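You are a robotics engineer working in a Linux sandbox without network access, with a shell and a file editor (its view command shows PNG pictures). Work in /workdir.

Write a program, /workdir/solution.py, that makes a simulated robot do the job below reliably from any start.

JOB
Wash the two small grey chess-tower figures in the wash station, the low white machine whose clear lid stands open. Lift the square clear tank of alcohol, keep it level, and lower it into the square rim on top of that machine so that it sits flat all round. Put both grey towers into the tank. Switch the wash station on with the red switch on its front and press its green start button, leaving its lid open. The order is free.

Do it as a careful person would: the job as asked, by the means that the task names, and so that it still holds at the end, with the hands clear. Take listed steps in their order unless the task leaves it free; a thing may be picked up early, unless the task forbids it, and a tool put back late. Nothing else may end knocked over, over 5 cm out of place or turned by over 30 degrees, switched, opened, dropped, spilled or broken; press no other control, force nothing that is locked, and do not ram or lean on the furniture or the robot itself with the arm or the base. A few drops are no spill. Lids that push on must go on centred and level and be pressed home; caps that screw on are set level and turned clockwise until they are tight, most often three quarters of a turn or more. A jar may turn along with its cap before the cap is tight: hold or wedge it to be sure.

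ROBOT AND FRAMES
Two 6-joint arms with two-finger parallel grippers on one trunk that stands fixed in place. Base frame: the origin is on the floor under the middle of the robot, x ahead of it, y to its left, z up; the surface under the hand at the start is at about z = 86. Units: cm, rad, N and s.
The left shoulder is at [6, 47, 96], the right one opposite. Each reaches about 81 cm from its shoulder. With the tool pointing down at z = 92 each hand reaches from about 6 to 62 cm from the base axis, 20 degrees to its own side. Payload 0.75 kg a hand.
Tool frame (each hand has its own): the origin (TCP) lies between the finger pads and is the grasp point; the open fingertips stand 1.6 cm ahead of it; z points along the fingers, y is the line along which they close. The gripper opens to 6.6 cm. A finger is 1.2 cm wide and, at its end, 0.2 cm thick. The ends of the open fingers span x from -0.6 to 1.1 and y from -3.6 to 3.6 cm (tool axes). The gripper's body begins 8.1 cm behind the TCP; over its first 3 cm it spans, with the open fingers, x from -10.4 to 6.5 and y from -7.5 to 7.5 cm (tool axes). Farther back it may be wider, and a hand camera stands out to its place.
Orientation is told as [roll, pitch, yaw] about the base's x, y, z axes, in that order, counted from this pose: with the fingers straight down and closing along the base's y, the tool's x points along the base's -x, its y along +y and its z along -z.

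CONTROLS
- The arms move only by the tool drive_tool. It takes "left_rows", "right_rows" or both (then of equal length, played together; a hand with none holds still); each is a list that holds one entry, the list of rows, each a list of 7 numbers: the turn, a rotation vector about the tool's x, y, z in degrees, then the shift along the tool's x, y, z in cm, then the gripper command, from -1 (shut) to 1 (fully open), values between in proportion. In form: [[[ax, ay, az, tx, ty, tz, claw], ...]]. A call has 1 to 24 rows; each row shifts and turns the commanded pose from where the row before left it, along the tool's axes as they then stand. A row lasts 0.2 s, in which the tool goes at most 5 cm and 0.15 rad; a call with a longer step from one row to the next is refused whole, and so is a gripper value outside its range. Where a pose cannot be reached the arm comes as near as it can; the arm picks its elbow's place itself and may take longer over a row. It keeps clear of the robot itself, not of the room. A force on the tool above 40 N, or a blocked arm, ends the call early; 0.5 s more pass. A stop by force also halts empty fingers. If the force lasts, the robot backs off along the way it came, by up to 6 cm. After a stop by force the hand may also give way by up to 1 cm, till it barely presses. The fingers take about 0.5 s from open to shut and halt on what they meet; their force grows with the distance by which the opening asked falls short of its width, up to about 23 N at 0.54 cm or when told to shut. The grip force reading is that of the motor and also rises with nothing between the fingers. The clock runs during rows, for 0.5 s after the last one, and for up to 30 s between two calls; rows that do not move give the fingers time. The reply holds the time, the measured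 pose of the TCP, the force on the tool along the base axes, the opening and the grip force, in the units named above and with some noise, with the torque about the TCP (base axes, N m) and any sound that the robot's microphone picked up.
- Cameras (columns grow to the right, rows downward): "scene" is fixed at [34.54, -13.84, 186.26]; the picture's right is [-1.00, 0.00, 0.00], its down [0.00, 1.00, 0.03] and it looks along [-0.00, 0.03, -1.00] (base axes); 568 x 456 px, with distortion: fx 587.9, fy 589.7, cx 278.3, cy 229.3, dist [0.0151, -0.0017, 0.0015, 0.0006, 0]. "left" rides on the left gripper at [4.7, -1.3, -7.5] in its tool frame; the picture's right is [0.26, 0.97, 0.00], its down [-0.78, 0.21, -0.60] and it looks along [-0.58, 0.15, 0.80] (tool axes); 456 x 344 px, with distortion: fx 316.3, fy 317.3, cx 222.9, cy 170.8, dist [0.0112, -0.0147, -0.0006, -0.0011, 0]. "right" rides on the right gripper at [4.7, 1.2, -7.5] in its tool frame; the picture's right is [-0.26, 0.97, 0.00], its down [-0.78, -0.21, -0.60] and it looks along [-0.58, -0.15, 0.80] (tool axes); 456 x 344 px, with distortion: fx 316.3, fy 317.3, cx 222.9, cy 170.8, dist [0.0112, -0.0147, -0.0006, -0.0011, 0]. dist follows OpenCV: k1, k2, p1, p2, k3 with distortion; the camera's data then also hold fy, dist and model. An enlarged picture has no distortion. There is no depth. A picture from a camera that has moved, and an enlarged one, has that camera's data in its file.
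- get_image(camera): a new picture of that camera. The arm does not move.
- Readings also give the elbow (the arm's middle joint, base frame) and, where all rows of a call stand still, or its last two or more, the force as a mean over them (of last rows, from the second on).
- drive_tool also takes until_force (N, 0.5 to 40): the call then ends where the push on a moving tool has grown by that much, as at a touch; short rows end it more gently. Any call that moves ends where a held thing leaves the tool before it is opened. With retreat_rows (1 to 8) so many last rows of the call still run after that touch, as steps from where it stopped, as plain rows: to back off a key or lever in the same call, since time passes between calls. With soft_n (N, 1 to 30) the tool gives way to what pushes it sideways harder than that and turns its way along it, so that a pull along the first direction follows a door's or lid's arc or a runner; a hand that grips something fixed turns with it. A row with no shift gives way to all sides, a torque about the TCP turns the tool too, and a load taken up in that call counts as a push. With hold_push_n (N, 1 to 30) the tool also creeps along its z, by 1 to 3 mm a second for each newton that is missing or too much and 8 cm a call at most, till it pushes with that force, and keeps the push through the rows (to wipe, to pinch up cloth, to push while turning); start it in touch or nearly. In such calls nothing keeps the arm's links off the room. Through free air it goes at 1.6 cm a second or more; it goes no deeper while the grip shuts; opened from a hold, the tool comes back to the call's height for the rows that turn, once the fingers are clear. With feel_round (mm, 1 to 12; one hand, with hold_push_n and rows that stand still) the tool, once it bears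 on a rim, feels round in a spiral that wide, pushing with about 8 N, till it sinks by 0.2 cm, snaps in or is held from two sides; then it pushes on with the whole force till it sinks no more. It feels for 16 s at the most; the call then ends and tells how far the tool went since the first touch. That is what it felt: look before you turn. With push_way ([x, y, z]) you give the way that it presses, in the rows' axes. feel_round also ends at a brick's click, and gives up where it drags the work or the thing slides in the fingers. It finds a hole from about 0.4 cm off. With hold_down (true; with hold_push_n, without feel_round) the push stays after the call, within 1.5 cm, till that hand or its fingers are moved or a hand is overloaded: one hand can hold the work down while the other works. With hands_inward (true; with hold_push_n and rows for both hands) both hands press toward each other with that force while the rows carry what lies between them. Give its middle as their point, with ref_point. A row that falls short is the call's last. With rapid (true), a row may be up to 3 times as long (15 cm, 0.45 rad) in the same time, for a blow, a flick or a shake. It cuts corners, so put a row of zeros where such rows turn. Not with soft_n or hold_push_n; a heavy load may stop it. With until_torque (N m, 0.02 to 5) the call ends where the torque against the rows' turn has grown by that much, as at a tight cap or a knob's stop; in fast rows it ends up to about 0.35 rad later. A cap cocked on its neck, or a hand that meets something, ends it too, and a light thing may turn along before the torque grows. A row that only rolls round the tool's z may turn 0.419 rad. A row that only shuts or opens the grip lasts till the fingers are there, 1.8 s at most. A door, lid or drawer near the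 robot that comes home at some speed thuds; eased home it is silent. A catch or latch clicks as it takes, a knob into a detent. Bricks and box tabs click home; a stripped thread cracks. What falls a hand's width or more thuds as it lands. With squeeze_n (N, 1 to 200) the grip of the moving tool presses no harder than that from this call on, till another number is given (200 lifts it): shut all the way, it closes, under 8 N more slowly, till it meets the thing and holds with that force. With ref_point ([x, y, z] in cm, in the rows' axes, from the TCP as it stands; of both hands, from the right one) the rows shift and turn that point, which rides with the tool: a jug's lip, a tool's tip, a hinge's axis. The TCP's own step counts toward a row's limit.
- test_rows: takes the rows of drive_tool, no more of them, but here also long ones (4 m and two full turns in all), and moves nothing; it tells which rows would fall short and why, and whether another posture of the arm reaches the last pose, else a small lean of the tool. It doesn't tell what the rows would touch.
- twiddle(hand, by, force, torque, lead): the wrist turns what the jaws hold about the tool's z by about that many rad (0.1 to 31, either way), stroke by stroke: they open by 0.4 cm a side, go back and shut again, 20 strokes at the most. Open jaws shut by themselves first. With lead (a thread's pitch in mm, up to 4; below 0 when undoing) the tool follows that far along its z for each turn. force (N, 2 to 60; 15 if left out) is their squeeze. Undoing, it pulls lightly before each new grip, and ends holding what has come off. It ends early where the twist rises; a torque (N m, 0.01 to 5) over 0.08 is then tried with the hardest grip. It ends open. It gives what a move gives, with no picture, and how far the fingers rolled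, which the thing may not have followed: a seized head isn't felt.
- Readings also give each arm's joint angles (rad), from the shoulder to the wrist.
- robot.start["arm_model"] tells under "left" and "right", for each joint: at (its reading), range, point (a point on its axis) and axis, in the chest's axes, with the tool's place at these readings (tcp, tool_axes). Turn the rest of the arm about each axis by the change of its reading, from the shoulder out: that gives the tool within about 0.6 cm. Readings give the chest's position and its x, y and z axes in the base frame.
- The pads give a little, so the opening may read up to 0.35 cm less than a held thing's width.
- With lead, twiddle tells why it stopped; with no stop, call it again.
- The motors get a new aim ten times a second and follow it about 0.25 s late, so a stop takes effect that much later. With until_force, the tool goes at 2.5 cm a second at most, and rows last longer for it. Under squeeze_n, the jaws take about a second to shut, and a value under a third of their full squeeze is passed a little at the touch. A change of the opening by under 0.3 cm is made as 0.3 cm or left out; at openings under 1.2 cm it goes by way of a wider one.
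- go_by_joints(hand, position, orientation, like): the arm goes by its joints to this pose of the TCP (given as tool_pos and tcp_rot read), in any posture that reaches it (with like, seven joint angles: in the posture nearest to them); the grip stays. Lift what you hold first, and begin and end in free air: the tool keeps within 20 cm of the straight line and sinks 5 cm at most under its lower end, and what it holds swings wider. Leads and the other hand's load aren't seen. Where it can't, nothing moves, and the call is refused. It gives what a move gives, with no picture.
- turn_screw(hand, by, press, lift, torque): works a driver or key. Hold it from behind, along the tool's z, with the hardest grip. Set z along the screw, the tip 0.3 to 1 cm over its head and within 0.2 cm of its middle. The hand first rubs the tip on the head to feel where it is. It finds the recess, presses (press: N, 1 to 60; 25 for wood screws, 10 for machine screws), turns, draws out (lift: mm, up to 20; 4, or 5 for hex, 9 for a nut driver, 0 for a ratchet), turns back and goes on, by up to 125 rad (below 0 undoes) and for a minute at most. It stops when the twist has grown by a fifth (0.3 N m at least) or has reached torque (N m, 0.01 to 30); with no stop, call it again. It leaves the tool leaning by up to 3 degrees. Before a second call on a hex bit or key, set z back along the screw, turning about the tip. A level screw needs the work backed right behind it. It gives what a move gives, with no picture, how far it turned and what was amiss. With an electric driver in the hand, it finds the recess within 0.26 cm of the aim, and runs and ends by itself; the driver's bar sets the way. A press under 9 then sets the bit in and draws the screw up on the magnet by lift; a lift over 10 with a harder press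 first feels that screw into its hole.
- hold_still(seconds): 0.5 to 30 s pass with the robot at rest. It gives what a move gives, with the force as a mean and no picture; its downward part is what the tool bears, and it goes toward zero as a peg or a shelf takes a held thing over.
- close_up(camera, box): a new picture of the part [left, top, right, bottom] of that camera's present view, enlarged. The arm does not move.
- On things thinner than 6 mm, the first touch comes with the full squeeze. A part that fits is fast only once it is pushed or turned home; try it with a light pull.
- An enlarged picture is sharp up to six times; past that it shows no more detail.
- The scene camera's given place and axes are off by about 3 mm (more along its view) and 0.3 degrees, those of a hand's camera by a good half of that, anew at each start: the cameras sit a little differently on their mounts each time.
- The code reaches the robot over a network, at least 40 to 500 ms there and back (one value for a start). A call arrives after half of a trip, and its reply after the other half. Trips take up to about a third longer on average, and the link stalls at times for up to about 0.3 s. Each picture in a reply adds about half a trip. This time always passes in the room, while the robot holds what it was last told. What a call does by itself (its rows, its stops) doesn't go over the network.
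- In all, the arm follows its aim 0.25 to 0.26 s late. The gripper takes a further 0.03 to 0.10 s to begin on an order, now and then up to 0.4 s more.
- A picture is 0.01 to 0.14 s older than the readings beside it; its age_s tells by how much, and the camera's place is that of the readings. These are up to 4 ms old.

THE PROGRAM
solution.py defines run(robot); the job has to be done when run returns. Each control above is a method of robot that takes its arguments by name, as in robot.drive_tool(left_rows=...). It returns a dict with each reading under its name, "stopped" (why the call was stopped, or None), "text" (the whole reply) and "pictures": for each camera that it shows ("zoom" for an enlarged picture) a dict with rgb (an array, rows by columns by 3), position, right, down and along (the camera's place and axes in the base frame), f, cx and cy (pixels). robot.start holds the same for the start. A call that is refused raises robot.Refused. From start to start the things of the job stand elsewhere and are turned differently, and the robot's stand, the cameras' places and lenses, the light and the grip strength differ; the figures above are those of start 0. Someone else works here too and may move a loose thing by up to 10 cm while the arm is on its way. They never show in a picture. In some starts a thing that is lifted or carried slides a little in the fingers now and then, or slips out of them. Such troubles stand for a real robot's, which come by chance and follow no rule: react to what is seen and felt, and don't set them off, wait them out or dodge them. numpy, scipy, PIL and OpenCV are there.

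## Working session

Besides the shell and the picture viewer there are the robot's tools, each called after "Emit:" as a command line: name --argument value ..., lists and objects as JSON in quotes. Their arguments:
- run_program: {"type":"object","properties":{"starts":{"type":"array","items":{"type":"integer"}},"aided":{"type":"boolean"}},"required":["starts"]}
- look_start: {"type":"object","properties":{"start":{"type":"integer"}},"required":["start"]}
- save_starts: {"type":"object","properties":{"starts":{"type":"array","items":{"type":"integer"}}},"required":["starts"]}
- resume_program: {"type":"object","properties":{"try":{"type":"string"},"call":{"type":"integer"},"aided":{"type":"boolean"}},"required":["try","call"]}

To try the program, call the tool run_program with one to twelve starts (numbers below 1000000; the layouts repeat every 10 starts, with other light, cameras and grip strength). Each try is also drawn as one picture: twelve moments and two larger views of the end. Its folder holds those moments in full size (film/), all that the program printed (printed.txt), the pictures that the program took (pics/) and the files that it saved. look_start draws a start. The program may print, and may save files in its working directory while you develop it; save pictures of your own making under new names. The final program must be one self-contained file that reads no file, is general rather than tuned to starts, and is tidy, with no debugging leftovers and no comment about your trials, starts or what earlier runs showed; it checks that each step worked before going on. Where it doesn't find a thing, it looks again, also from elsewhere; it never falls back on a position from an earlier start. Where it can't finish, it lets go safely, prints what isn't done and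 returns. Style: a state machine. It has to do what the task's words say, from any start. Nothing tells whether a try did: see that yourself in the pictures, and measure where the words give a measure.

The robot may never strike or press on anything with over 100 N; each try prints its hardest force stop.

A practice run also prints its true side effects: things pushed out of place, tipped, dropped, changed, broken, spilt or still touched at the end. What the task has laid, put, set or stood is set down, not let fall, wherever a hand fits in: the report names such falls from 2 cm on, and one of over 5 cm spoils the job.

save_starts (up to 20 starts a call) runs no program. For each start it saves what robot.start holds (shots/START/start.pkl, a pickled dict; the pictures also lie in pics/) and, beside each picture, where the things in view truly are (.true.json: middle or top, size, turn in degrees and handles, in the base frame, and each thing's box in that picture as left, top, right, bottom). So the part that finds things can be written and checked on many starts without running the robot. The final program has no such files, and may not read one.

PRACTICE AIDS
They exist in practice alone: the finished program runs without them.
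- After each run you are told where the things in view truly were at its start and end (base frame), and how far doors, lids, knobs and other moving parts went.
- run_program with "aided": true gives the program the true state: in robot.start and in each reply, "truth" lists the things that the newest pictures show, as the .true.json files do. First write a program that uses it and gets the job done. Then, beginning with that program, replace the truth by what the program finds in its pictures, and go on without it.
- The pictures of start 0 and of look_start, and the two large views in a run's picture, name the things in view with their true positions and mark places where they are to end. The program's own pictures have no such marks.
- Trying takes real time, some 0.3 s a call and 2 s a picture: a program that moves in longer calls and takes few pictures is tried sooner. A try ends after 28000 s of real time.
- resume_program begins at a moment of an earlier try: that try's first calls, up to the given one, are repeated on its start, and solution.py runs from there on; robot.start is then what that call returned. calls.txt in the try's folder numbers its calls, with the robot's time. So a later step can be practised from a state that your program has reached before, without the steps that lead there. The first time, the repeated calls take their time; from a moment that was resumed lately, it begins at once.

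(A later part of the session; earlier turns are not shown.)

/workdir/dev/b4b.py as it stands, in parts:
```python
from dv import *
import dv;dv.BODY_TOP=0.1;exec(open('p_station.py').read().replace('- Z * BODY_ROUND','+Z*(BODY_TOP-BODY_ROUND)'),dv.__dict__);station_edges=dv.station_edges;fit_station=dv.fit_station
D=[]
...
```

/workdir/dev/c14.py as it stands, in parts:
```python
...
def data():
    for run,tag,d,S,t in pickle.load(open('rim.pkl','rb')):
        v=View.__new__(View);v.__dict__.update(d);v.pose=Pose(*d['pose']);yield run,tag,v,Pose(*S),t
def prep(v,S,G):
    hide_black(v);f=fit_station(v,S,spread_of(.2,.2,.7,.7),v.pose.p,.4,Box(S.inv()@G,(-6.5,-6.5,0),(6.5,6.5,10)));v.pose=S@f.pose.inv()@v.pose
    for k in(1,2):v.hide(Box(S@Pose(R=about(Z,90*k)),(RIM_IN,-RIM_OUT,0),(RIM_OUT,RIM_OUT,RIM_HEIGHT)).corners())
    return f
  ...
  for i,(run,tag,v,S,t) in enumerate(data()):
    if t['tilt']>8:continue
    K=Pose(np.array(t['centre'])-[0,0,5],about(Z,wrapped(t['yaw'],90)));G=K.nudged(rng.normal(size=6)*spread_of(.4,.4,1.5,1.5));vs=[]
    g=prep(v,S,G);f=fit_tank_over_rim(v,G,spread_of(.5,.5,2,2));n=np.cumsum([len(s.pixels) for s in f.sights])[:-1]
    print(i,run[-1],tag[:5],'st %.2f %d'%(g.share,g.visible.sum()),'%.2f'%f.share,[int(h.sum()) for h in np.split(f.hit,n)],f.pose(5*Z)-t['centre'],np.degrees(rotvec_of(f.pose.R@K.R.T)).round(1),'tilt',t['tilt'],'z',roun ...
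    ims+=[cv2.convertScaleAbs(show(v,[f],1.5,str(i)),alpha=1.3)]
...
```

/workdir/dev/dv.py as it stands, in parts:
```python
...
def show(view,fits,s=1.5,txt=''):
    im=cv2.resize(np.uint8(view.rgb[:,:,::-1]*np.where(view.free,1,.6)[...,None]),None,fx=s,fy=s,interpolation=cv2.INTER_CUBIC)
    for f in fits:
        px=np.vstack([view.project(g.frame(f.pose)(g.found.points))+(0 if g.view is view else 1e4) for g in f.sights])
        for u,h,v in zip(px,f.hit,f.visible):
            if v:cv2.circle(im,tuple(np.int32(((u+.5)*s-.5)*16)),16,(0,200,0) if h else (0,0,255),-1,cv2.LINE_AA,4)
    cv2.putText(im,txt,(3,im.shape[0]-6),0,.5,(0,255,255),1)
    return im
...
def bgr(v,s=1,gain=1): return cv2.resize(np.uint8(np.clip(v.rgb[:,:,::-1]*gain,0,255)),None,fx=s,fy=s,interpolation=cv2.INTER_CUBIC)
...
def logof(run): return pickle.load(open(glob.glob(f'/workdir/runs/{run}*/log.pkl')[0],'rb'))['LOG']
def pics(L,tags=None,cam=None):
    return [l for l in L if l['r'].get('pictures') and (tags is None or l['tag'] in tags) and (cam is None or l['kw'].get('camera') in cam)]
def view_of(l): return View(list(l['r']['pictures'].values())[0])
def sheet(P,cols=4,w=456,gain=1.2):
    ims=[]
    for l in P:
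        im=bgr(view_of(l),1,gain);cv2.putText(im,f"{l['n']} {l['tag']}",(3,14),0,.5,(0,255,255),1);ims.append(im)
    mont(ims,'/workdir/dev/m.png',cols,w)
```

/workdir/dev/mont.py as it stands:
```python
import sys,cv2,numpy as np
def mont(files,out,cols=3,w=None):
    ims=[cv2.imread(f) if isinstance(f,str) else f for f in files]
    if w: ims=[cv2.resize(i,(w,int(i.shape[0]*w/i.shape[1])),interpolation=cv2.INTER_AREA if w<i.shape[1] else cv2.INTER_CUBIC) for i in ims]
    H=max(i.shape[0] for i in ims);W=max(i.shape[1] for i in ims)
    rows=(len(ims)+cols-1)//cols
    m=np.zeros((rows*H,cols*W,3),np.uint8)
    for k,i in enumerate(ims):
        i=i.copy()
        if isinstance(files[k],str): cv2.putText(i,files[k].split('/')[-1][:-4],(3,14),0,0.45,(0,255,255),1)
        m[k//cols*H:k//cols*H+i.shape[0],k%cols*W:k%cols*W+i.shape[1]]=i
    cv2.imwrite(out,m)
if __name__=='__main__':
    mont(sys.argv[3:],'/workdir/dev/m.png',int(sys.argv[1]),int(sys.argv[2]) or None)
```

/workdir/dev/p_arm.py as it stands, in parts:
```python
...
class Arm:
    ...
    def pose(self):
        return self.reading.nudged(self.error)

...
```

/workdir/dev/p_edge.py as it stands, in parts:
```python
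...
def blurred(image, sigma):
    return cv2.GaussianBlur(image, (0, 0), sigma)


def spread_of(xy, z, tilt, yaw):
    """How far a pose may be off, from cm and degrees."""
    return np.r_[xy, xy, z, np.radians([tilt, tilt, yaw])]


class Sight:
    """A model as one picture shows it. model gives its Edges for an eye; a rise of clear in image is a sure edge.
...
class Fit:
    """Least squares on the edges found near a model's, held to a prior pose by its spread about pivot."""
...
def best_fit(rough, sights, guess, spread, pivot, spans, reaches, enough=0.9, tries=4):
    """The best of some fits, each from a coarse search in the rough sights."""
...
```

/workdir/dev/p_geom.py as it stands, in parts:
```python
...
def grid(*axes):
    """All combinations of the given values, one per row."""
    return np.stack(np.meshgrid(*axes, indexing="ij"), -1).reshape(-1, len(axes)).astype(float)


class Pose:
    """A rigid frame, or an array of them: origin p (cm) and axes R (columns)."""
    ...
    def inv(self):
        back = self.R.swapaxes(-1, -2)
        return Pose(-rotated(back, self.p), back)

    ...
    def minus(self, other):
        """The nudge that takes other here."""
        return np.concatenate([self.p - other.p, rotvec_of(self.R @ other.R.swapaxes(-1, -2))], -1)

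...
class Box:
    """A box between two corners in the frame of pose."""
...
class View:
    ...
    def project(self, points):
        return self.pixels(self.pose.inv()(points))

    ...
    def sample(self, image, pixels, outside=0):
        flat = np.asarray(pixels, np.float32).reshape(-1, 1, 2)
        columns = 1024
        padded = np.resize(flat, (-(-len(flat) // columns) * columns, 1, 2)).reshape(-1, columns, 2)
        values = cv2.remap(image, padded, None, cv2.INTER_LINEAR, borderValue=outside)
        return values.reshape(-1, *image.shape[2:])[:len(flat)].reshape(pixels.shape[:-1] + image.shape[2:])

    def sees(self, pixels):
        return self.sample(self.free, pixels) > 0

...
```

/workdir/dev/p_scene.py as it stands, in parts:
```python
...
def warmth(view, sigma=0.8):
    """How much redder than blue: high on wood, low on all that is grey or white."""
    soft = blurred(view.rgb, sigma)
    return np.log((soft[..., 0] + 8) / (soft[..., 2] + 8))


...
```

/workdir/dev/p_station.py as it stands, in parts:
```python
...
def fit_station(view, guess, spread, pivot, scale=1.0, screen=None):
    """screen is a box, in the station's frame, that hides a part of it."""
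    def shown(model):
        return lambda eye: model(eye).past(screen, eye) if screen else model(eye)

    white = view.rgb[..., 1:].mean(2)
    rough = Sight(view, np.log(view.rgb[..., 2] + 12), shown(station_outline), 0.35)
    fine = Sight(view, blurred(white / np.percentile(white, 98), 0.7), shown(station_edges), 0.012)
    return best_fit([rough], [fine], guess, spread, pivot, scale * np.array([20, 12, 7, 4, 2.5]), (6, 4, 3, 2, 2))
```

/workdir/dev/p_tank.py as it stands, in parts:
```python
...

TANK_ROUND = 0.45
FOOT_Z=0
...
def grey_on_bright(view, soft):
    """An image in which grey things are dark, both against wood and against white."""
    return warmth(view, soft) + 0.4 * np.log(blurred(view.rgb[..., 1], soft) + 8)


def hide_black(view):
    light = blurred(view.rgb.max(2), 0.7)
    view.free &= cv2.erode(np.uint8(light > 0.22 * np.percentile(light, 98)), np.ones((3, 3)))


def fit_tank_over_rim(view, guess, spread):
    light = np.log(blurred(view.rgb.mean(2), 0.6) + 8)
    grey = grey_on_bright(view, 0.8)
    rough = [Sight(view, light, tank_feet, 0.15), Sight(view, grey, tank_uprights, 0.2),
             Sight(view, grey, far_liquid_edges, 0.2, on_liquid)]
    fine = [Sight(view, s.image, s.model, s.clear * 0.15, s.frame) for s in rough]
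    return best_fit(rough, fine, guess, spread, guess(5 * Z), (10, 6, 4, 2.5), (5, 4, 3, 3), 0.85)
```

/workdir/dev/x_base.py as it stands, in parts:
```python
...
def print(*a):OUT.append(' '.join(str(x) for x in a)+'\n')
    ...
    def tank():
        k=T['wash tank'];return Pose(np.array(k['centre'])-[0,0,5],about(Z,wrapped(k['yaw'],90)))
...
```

View /workdir/dev/m.png

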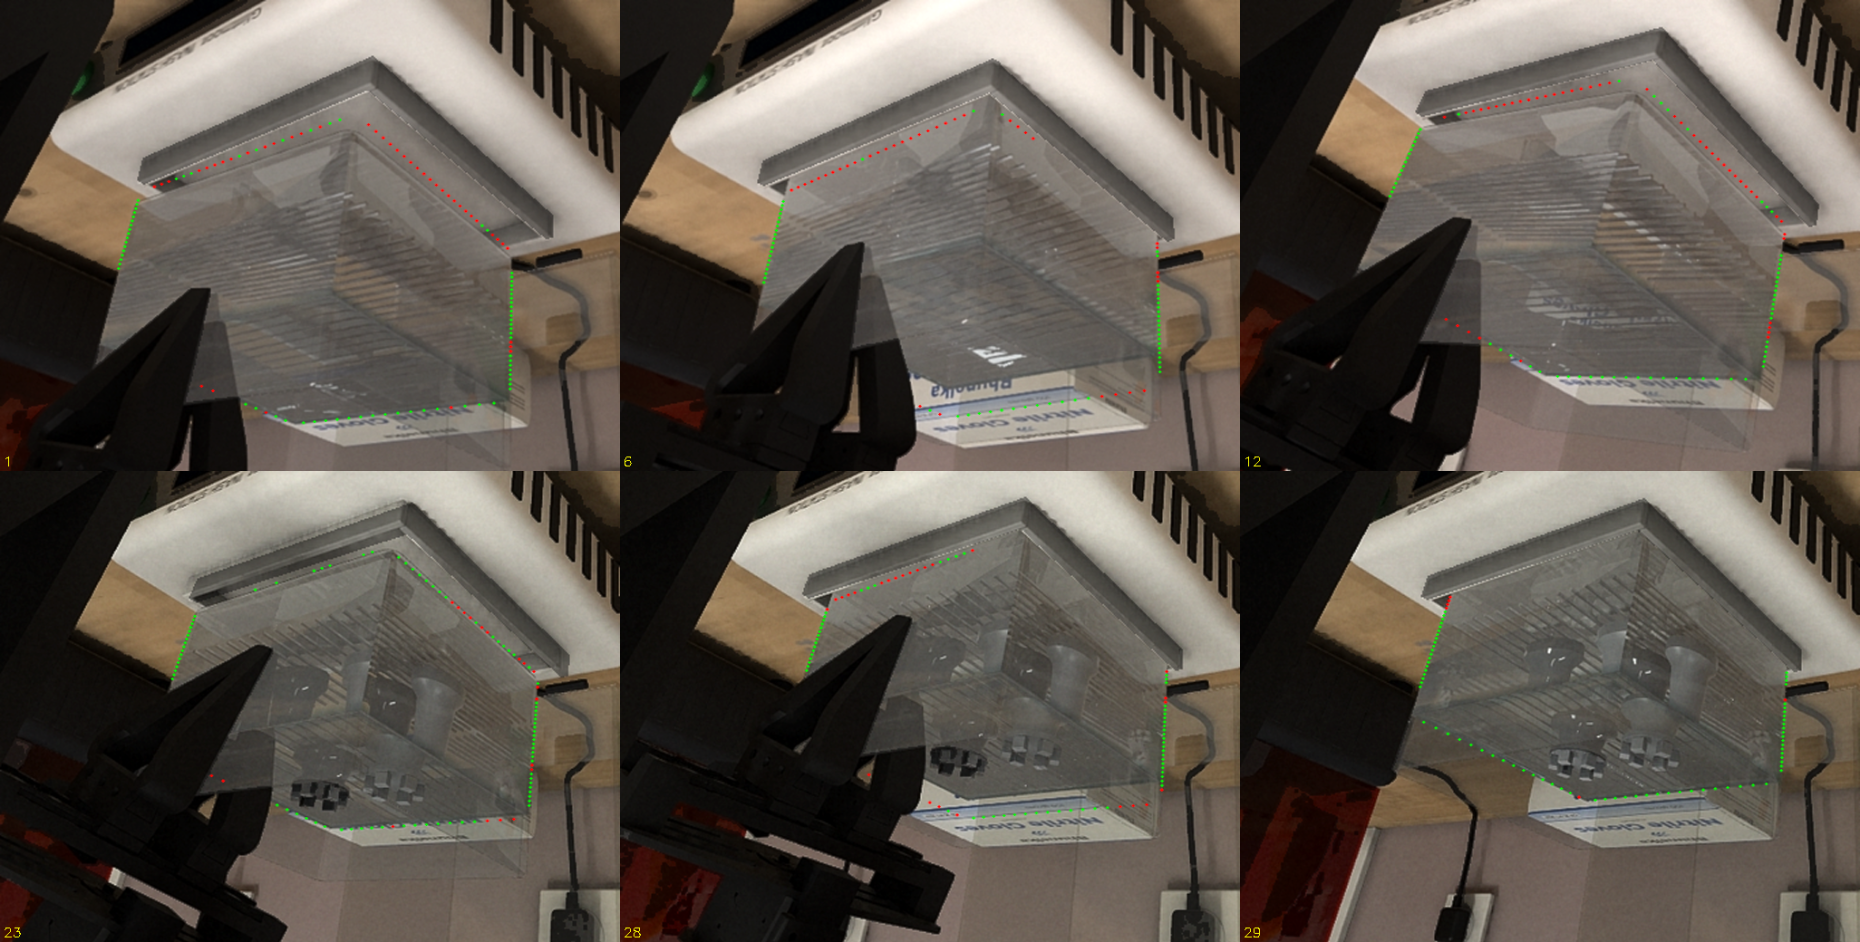

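```bash
cd /workdir/dev; python - <<'E'
s=open('p_tank.py').read()
s=s.replace("TANK_ROUND = 0.45","TANK_ROUND = 0.67")
a=s.index('def fit_tank_over_rim')
s=s[:a]+'''def unlike_tank(view, tank):
    """From 0 where the picture has the filled tank's grey to 1 where it differs."""
    pixels = view.project(tank(grid(*[np.linspace(-5, 5, 7)] * 2, (4, 5.5, 7))))
    pixels = pixels[view.sees(pixels)]
    light, warm = np.log(blurred(view.rgb[..., 1], 0.8) + 8), warmth(view, 1.0)
    light, warm = (image - np.median(view.sample(image, pixels)) for image in (light, warm))
    return np.clip(np.hypot(light / 0.45, warm / 0.22), 0.3, 1)


def fit_tank_over_rim(view, guess, spread):
    light = np.log(blurred(view.rgb.mean(2), 0.6) + 8)
    grey, unlike = grey_on_bright(view, 0.8), unlike_tank(view, guess)
    rough = [Sight(view, unlike, tank_uprights, 0.5), Sight(view, unlike, far_liquid_edges, 0.5, on_liquid)]
    fine = [Sight(view, light, tank_feet, 0.025), Sight(view, grey, tank_uprights, 0.03),
            Sight(view, grey, far_liquid_edges, 0.03, on_liquid)]
    return best_fit(rough, fine, guess, spread, guess(5 * Z), (12, 7, 4, 2.5), (5, 4, 3, 3), 0.85)
'''
open('p_tank.py','w').write(s)
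s=open('p_station.py').read()
s=s.replace('''    rough = Sight(view, np.log(view.rgb[..., 2] + 12), shown(station_outline), 0.35)
''','''    rough = [Sight(view, np.log(view.rgb[..., 2] + 12), shown(station_outline), 0.35)]
''').replace("best_fit([rough],","best_fit(rough,")
open('p_station.py','w').write(s)
s=open('c14.py').read()
s=s.replace("    if t['tilt']>8:continue\n","    if t['tilt']>8 or tag=='end':continue\n    dv.FAR_LEVEL=7.35 if run=='011' else 7.08\n").replace("v.pose.p,.4,","v.pose.p,.5,").replace("spread_of(.2,.2,.7,.7)","spread_of(.25,.25,.6,.6)")
s=s.replace("g.visible.sum()),","g.visible.sum()),np.degrees(g.pose.minus(S)[3:]).round(1),")
open('c14.py','w').write(s)
E
python c14.py
```

```text
0 4 over st 0.64 89 [-0.2  0.2  0.5] 0.78 [39, 38, 13] [-0.43  0.2   0.32] [-0.4  0.1  0.2] tilt 1 z 2.9 [0.1, -0.2, 0.7]
1 4 rand st 0.99 77 [ 0.1 -0.   0.3] 0.83 [37, 38, 20] [ 0.17 -0.13  0.01] [ 0.4  2.1 -0.6] tilt 1 z 2.2 [0.2, -0.3, 0.8]
2 4 rand st 0.65 80 [-0.2  0.2  0.5] 0.81 [34, 37, 20] [-0.37  0.09  0.2 ] [-0.6  3.4 -0.7] tilt 2 z 2.4 [0.1, -0.2, 0.6]
3 4 ready st 0.59 80 [ 0.2 -0.4  0.5] 0.63 [22, 31, 21] [-0.34 -0.27 -0.23] [ 1.5  3.8 -0.7] tilt 4 z 2.2 [0.0, -0.0, 0.0]
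4 4 dip st 0.57 77 [ 0.2 -0.5  0.5] 0.80 [5, 34, 21] [-0.36 -0.4  -0.13] [-3.2  3.4  3.2] tilt 4 z 1.0 [0.7, -0.1, 0.1]
5 4 dip st 0.56 77 [ 0.3 -0.5  0.5] 0.83 [0, 36, 17] [-0.33 -0.16 -0.2 ] [-0.   1.1  0.4] tilt 0 z 0.0 [None, -0.0, -0.0]
6 4 push st 0.64 77 [ 0.4 -0.5  0.4] 0.76 [0, 36, 12] [-0.4  -0.37 -0.15] [-0.2  1.1  4.1] tilt 1 z 0.1 [None, 0.1, -0.0]
7 4 down st 0.57 82 [ 0.3 -0.5  0.5] 0.79 [0, 36, 16] [-0.34 -0.25 -0.22] [-0.4  1.5  1. ] tilt 0 z 0.0 [None, -0.0, -0.0]
8 4 open st 0.56 81 [ 0.3 -0.5  0.5] 0.78 [0, 32, 15] [-0.32 -0.26 -0.21] [-2.3  0.3  0.7] tilt 0 z 0.0 [None, -0.0, 0.0]
9 4 up st 0.57 76 [ 0.3 -0.5  0.5] 0.82 [0, 36, 27] [-0.44 -0.19 -0.13] [-0.1  0.1  1.7] tilt 0 z 0.0 [None, 0.0, -0.0]
10 4 clear st 0.57 80 [ 0.2 -0.5  0.4] 0.86 [0, 40, 29] [-0.45 -0.14 -0.08] [-0.3 -0.   1.5] tilt 0 z 0.0 [None, -0.1, -0.1]
11 6 over st 0.89 79 [ 0.3 -0.1  0.3] 0.53 [34, 27, 7] [ 0.61 -0.4  -0.07] [ 0.  -1.6  1.2] tilt 3 z 3.7 [0.0, -0.0, 0.2]
12 6 rand st 0.90 72 [ 0.2 -0.2  0.2] 0.70 [39, 23, 21] [ 0.27 -0.18 -0.02] [2.4 1.1 0.3] tilt 3 z 2.0 [0.1, -0.1, 0.2]
13 6 rand st 0.67 45 [ 0.3 -0.6  0.6] 0.90 [0, 43, 21] [-0.47 -0.36 -0.34] [-0.1 -0.8 -1. ] tilt 1 z 1.4 [None, 0.0, 0.0]
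14 6 ready st 0.76 46 [ 0.4 -0.4  0.4] 0.59 [22, 20, 14] [-0.44 -0.43 -0.13] [2.3 1.3 1.4] tilt 4 z 1.4 [0.0, 0.0, 0.1]
15 6 dip st 0.60 63 [ 0.5 -0.5  0.4] 0.72 [4, 34, 21] [-0.43 -0.32 -0.17] [-1.1  2.4  3.1] tilt 2 z 1.2 [0.2, 0.0, 0.0]
16 6 dip st 0.66 62 [ 0.4 -0.3  0.3] 0.75 [5, 37, 21] [-0.22 -0.18 -0.08] [-0.5  0.9  3.1] tilt 0 z 1.2 [0.4, -0.0, -0.1]
17 6 push st 0.89 65 [ 0.5 -0.5  0.5] 0.82 [0, 37, 19] [-0.47 -0.14  0.12] [-2.9  0.8  0.2] tilt 2 z 0.2 [None, 0.0, 0.0]
18 6 down st 0.57 63 [ 0.4 -0.5  0.4] 0.83 [0, 37, 16] [-0.36 -0.16 -0.17] [-0.5  0.2  1.1] tilt 0 z 0.0 [None, -0.0, 0.0]
19 6 open st 0.54 67 [ 0.5 -0.5  0.4] 0.84 [0, 35, 16] [-0.35 -0.22 -0.2 ] [0.2 1.2 1.8] tilt 0 z 0.0 [None, 0.0, 0.0]
20 6 up st 0.55 65 [ 0.5 -0.4  0.4] 0.88 [0, 37, 30] [-0.39 -0.19 -0.12] [-1.6 -0.9  1.7] tilt 0 z 0.0 [None, 0.0, 0.1]
21 6 clear st 0.59 66 [ 0.5 -0.4  0.4] 0.92 [0, 39, 31] [-0.47 -0.1  -0.06] [-1.2 -1.1  2. ] tilt 0 z 0.0 [None, 0.0, 0.0]
23 1 level st 0.56 71 [ 0.4 -0.6  0.4] 0.85 [22, 41, 19] [-0.34 -0.26 -0.04] [0.8 1.2 0.8] tilt 1 z 1.8 [0.2, -0.0, 0.2]
24 1 ready st 0.56 68 [ 0.4 -0.5  0.3] 0.82 [37, 35, 21] [-0.23 -0.25 -0.11] [-1.8  3.   0.3] tilt 2 z 2.1 [0.2, -0.1, 0.5]
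25 1 dip st 0.54 70 [ 0.5 -0.5  0.3] 0.86 [37, 41, 18] [-0.29 -0.24 -0.08] [-0.6  3.   1.3] tilt 2 z 1.7 [0.1, -0.1, 0.2]
26 1 dip st 0.71 69 [ 0.5 -0.5  0.3] 0.88 [0, 38, 21] [-0.42 -0.19 -0.1 ] [-2.1  1.2  0.8] tilt 2 z 0.8 [None, 0.0, -0.1]
27 1 push st 0.70 71 [ 0.6 -0.6  0.3] 0.85 [0, 31, 21] [-0.34 -0.37 -0.09] [-3.1  1.8  2.3] tilt 2 z 0.3 [None, -0.0, -0.0]
28 1 down st 1.00 67 [ 0.3 -0.1  0.2] 0.85 [0, 34, 19] [ 0.01 -0.04  0.1 ] [0.3 0.5 0.3] tilt 0 z 0.0 [None, 0.1, 0.1]
29 1 clear st 0.55 73 [ 0.5 -0.5  0.4] 0.93 [0, 38, 31] [-0.44 -0.21 -0.09] [0.5 0.9 1.9] tilt 0 z 0.0 [None, -0.0, 0.0]
```

```bash
cd /workdir/dev; cat > c15.py <<'E'
from c14 import *
ims=[]
for i,(run,tag,v,S,t) in enumerate(data()):
    if i not in(4,18,24):continue
    G=Pose(np.array(t['centre'])-[0,0,5]);hide_black(v);B=Box(S.inv()@G,(-6.5,-6.5,0),(6.5,6.5,10))
    f=fit_station(v,S,spread_of(.25,.25,.6,.6),v.pose.p,.5,B);ims.append(show(v,[f],1.5,'%.2f'%f.share))
    f=Fit(f.sights,S,S,spread_of(.5,.5,1,1),v.pose.p,(8,6,4,3,2,2));ims.append(show(v,[f],1.5,'%.2f'%f.share))
mont(ims[::2]+ims[1::2],'m.png',3,620)
E
python c15.py
```

```text
(no output)
```

View /workdir/dev/m.png

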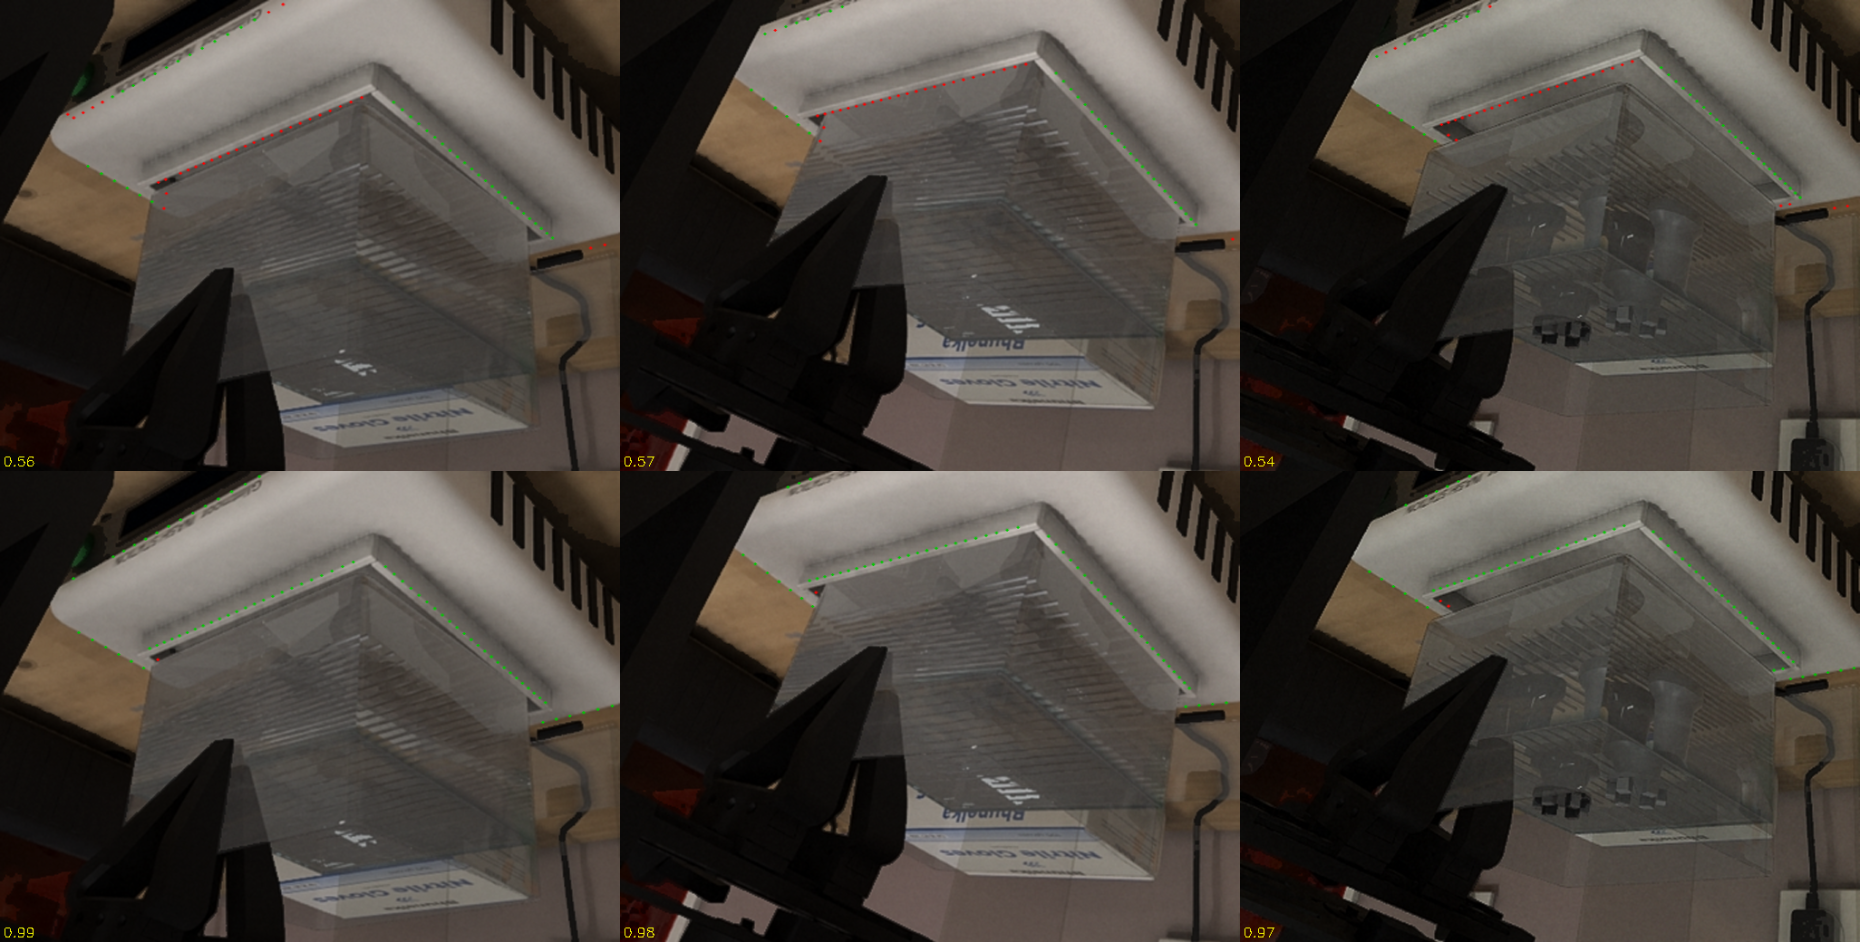

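```bash
cd /workdir/dev; python - <<'E'
s=open('c14.py').read()
s=s.replace("    hide_black(v);f=fit","    f=fit").replace("v.pose=S@f.pose.inv()@v.pose\n","v.pose=S@f.pose.inv()@v.pose;hide_black(v)\n")
s=s.replace("np.degrees(g.pose.minus(S)[3:]).round(1),","")
open('c14.py','w').write(s)
E
python c14.py
```

```text
0 4 over st 0.91 93 0.76 [40, 38, 9] [0.09 0.04 0.16] [-0.8 -0.2  0.4] tilt 1 z 2.9 [0.1, -0.1, 0.7]
1 4 rand st 0.93 86 0.73 [40, 25, 20] [ 0.39 -0.31 -0.11] [0.7 0.4 0.2] tilt 1 z 2.2 [0.1, -0.2, 0.2]
2 4 rand st 0.94 85 0.73 [28, 36, 19] [-0.08 -0.07  0.08] [-1.8  0.4  2.4] tilt 2 z 2.4 [0.3, -0.1, 0.2]
3 4 ready st 0.92 87 0.74 [36, 34, 17] [ 0.24 -0.17 -0.11] [-1.8  4.9 -0.5] tilt 4 z 2.2 [0.1, -0.2, 1.3]
4 4 dip st 0.92 84 0.79 [11, 35, 20] [ 0.01 -0.26  0.04] [-2.9  2.9  3.1] tilt 4 z 1.0 [0.2, -0.0, 0.0]
5 4 dip st 0.94 84 0.82 [0, 37, 17] [ 0.06 -0.02 -0.01] [0.2 0.7 0.3] tilt 0 z 0.0 [None, 0.0, -0.0]
6 4 push st 0.93 84 0.75 [0, 36, 15] [ 0.03 -0.09  0.01] [-0.1  0.6  1.5] tilt 1 z 0.1 [None, 0.1, 0.3]
7 4 down st 0.91 87 0.76 [0, 35, 17] [ 0.06 -0.12 -0.03] [-0.4  1.   0.8] tilt 0 z 0.0 [None, -0.0, -0.0]
8 4 open st 0.91 86 0.77 [0, 32, 17] [ 0.07 -0.12 -0.02] [-1.9 -0.1  0.6] tilt 0 z 0.0 [None, -0.0, 0.0]
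9 4 up st 0.94 83 0.80 [0, 36, 28] [-0.02 -0.03  0.02] [ 0.2 -0.   0.8] tilt 0 z 0.0 [None, -0.0, 0.0]
10 4 clear st 0.93 85 0.83 [0, 41, 28] [-0.01 -0.03  0.02] [-0.1 -0.2  0.7] tilt 0 z 0.0 [None, 0.0, 0.0]
11 6 over st 0.82 88 0.71 [43, 34, 0] [ 0.01 -0.    0.48] [-0.9 -2.6  0.1] tilt 3 z 3.7 [-0.0, 0.0, None]
12 6 rand st 0.83 81 0.70 [39, 23, 21] [ 0.27 -0.18 -0.02] [2.4 1.1 0.3] tilt 3 z 2.0 [0.1, -0.1, 0.2]
13 6 rand st 0.83 47 0.86 [0, 42, 21] [ 0.08 -0.12 -0.1 ] [ 0.1 -1.  -1.2] tilt 1 z 1.4 [None, 0.0, -0.0]
14 6 ready st 0.87 54 0.61 [22, 21, 14] [-0.06 -0.25  0.06] [2.2 1.1 1.5] tilt 4 z 1.4 [-0.0, -0.0, 0.2]
15 6 dip st 0.90 70 0.72 [4, 35, 21] [-0.02 -0.11  0.04] [-1.1  2.4  2.7] tilt 2 z 1.2 [0.3, 0.0, 0.0]
16 6 dip st 0.64 75 0.72 [5, 36, 21] [-0.31  0.02  0.14] [-0.4  0.8  2.5] tilt 0 z 1.2 [0.4, -0.0, 0.0]
17 6 push st 0.89 73 0.82 [0, 37, 21] [-0.1   0.11  0.39] [-2.6  0.5  0. ] tilt 2 z 0.2 [None, 0.0, 0.0]
18 6 down st 0.89 71 0.80 [0, 36, 17] [ 0.04 -0.    0.02] [-0.5 -0.2  0.9] tilt 0 z 0.0 [None, 0.0, 0.1]
19 6 open st 0.88 74 0.84 [0, 35, 18] [ 0.04 -0.04  0.01] [0.5 0.8 1.7] tilt 0 z 0.0 [None, 0.0, 0.0]
20 6 up st 0.89 71 0.82 [0, 36, 28] [0.02 0.   0.06] [-1.4 -1.1  0.8] tilt 0 z 0.0 [None, 0.0, -0.1]
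21 6 clear st 0.90 71 0.88 [0, 39, 30] [-0.04  0.06  0.08] [-1.  -1.2  1.2] tilt 0 z 0.0 [None, 0.0, 0.0]
23 1 level st 0.90 79 0.79 [35, 40, 18] [ 0.09 -0.09  0.13] [ 2.   1.7 -0.2] tilt 1 z 1.8 [0.1, -0.0, 0.0]
24 1 ready st 0.92 77 0.86 [38, 36, 22] [ 0.1  -0.1   0.08] [-0.9  3.3  1.4] tilt 2 z 2.1 [0.2, -0.1, 0.1]
25 1 dip st 0.91 79 0.90 [39, 41, 20] [ 0.05 -0.03  0.14] [-0.4  2.4  1.4] tilt 2 z 1.7 [0.1, -0.1, 0.3]
26 1 dip st 0.92 78 0.88 [0, 39, 21] [-0.06  0.04  0.14] [-1.8  0.9  0.5] tilt 2 z 0.8 [None, 0.1, -0.1]
27 1 push st 0.90 79 0.83 [0, 30, 22] [ 0.03 -0.1   0.19] [-2.9  1.8  1.8] tilt 2 z 0.3 [None, -0.0, -0.1]
28 1 down st 0.92 78 0.87 [0, 35, 19] [-0.   -0.03  0.1 ] [0.4 0.5 0.3] tilt 0 z 0.0 [None, 0.0, 0.1]
29 1 clear st 0.89 81 0.92 [0, 40, 31] [-0.03 -0.01  0.09] [0.7 0.7 0.8] tilt 0 z 0.0 [None, -0.0, 0.1]
```

```bash
cd /workdir/dev
cat > c13.py <<'E'
from dv import *
L=logof('011');Q=pics(L,['dunk','tanklook','tankhover','tankshut','tanklift'],['right']);print([(l['n'],l['tag']) for l in Q])
Q2=[]
for r in('009_start0','009_start6'):Q2+=pics(logof(r),['tankhover'],['right'])[:1]
sheet([Q[i] for i in(0,3,6,7,8,10)]+Q2,4,456,1.3)
E
python c13.py
```

```text
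[(55, 'dunk'), (59, 'dunk'), (61, 'dunk'), (64, 'dunk'), (111, 'dunk'), (115, 'dunk'), (117, 'dunk'), (120, 'dunk'), (129, 'tanklook'), (133, 'tankhover'), (139, 'tankshut'), (141, 'tanklift'), (144, 'tanklift')]
```

View /workdir/dev/m.png

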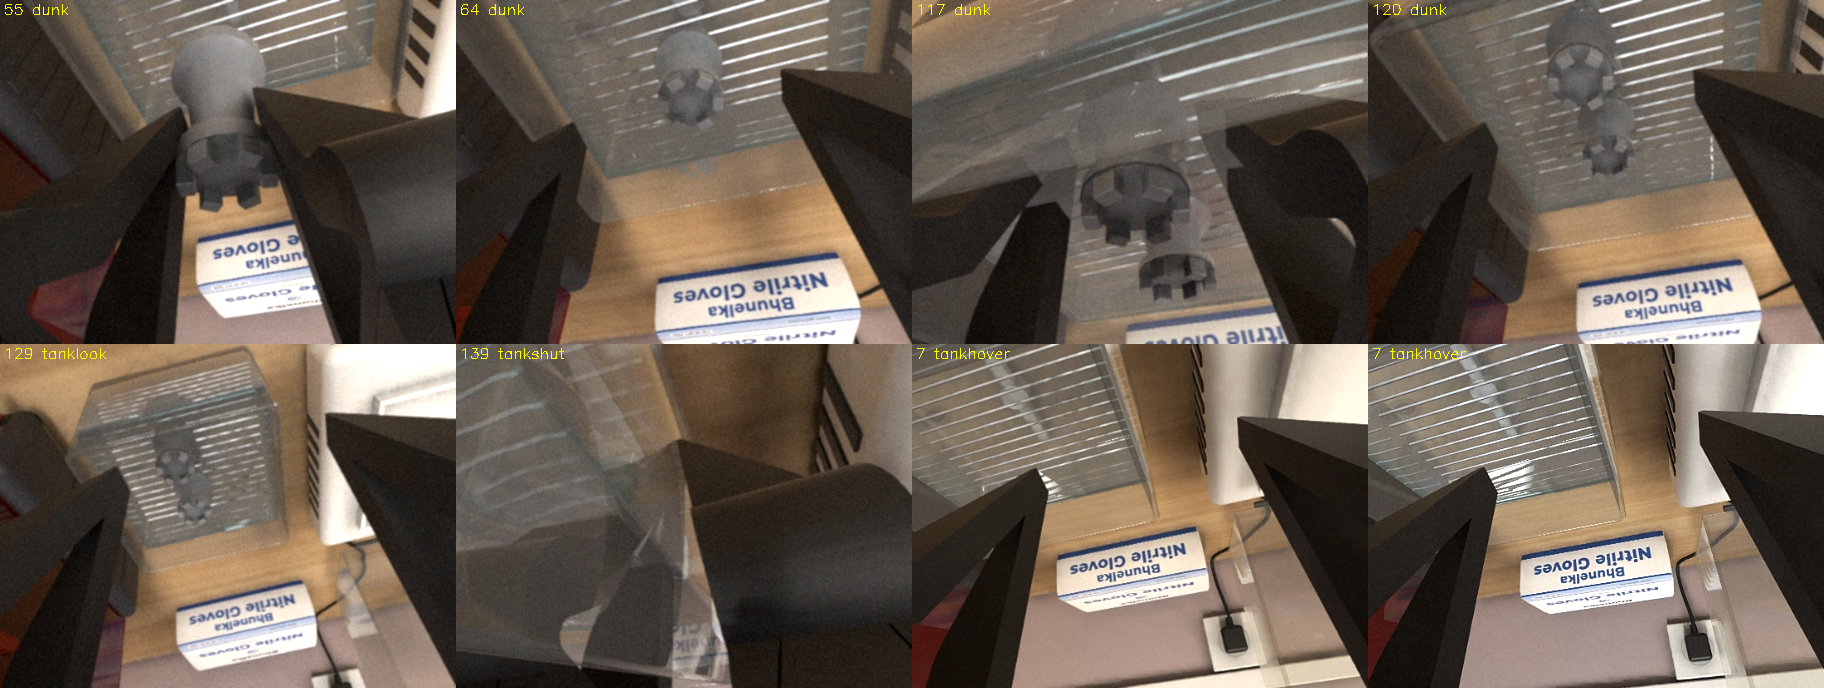

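```bash
cd /workdir/dev; cat > c13.py <<'E'
from dv import *
L=logof('011');P={l['n']:l for l in pics(L)};P8={l['n']:l for l in pics(logof('008'))}
ims=[]
for l in(P[6],P[53],P[67],P[123],P8[95]):
    v=view_of(l);w=warmth(v,2);ims+=[bgr(v,1,1.2),cv2.applyColorMap(np.uint8(np.clip(w*300+30,0,255)),cv2.COLORMAP_TURBO)]
mont(ims[::2]+ims[1::2],'m.png',5,370)
E
python c13.py
```

```text
(no output)
```

View /workdir/dev/m.png

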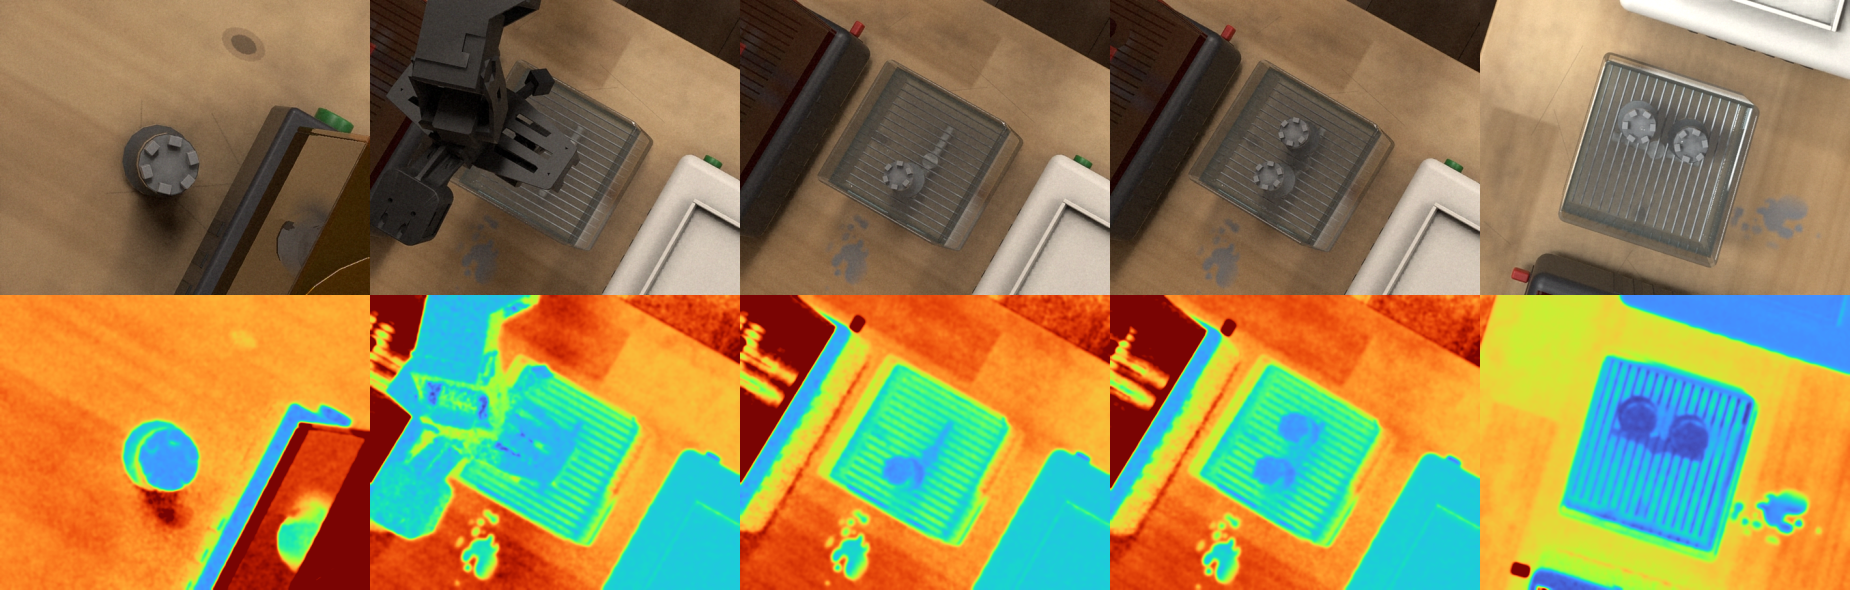

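```bash
cd /workdir/dev; cat > c13.py <<'E'
from dv import *
L=logof('011');P={l['n']:l for l in pics(L)};print([(l['n'],l['tag'],l['kw']['camera'][0]) for l in pics(L) if l['n']>175])
sheet([P[n] for n in(178,181,197,202,205,225)],3,600,1.3)
for l in L:
    if l['call']=='drive_tool' and l['tag'] in('switch','button'):print(l['n'],l['r']['right_tool_pos'],l['r']['right_contact_force'],[x for x in l['r']['text'].split('\n') if 'heard' in x],[k for k in l['r'] if not k.startswith(('left','right'))] if 'heard' in l['r']['text'] else '')
E
python c13.py
```

```text
[(178, 'switch', 'r'), (181, 'switch', 'r'), (186, 'switch', 'r'), (188, 'switch', 'r'), (190, 'switch', 'r'), (197, 'switch', 'r'), (198, 'switch', 's'), (202, 'button', 'r'), (205, 'button', 'r'), (208, 'button', 'r'), (210, 'button', 'r'), (212, 'button', 'r'), (214, 'button', 'r'), (216, 'button', 'r'), (218, 'button', 'r'), (220, 'button', 'r'), (225, 'end', 'r'), (226, 'end', 's'), (228, 'end', 'r'), (230, 'end', 'l'), (231, 'end', 's'), (232, 'end', 'l'), (233, 'end', 's')]
176 [33.29, -4.89, 93.99] [-5.0, -14.8, 1.2] [] 
177 [33.15, -4.3, 94.03] [-4.3, -15.9, -0.2] [] 
179 [35.5, -2.45, 92.51] [-7.3, -16.9, 0.4] [] 
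180 [35.78, -2.26, 92.34] [-7.3, -18.7, 0.3] [] 
182 [35.84, -2.16, 92.37] [-0.3, 0.3, 3.5] [] 
183 [37.99, -2.33, 89.6] [-8.6, -11.6, 3.3] [] 
184 [38.63, -2.58, 88.93] [-7.8, -17.0, 0.5] [] 
185 [38.7, -2.57, 88.99] [1.5, 1.8, 1.7] [] 
187 [38.6, -2.8, 88.64] [8.5, 20.8, -0.4] [] 
189 [38.36, -2.95, 88.65] [11.7, 30.4, -1.3] [] 
191 [38.13, -3.25, 89.16] [-6.1, -13.2, -1.9] [] 
192 [38.58, -2.59, 90.11] [-8.3, -17.5, 0.7] [] 
193 [38.61, -2.38, 89.58] [-2.4, -4.7, 3.3] [] 
194 [34.63, -2.32, 92.35] [7.2, 18.8, -3.9] [] 
195 [34.34, -2.7, 93.6] [1.5, 1.2, -7.0] [] 
196 [34.25, -2.66, 93.71] [3.2, 6.5, -5.9] [] 
199 [32.18, -20.47, 94.53] [4.8, 12.8, -1.8] [] 
200 [32.47, -21.06, 93.83] [1.7, 6.9, 3.6] [] 
201 [32.38, -21.13, 93.4] [-1.7, -5.2, 1.2] [] 
203 [34.8, -21.04, 91.55] [-6.9, -9.6, 1.9] [] 
204 [35.06, -20.98, 91.66] [-7.5, -10.4, 0.7] [] 
206 [35.1, -20.9, 91.69] [-6.0, -8.4, 2.2] [] 
207 [36.81, -20.94, 89.41] [-8.4, -8.7, 2.1] [] 
209 [37.49, -21.04, 89.28] [-8.8, -9.3, 3.1] [] 
211 [38.06, -20.99, 89.31] [-8.1, -8.7, 2.8] [] 
213 [38.71, -20.95, 89.29] [-8.1, -10.0, 3.0] [] 
215 [39.1, -20.87, 89.03] [-14.2, -12.0, 2.1] [] 
217 [39.37, -20.73, 88.97] [-18.8, -11.0, 2.1] ['heard: click'] ['stopped', 'text', 't', 'chest position', 'chest axes', 'heard', 'truth', 'pictures']
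219 [39.83, -20.9, 88.85] [-19.2, -11.1, 3.2] [] 
221 [37.98, -20.74, 89.12] [8.9, 11.4, -6.3] [] 
222 [36.95, -20.96, 89.38] [9.0, 10.3, -5.9] [] 
223 [29.59, -20.84, 93.72] [5.1, 12.2, -4.7] [] 
224 [29.56, -20.98, 93.77] [4.6, 7.6, -4.1] [] 
```

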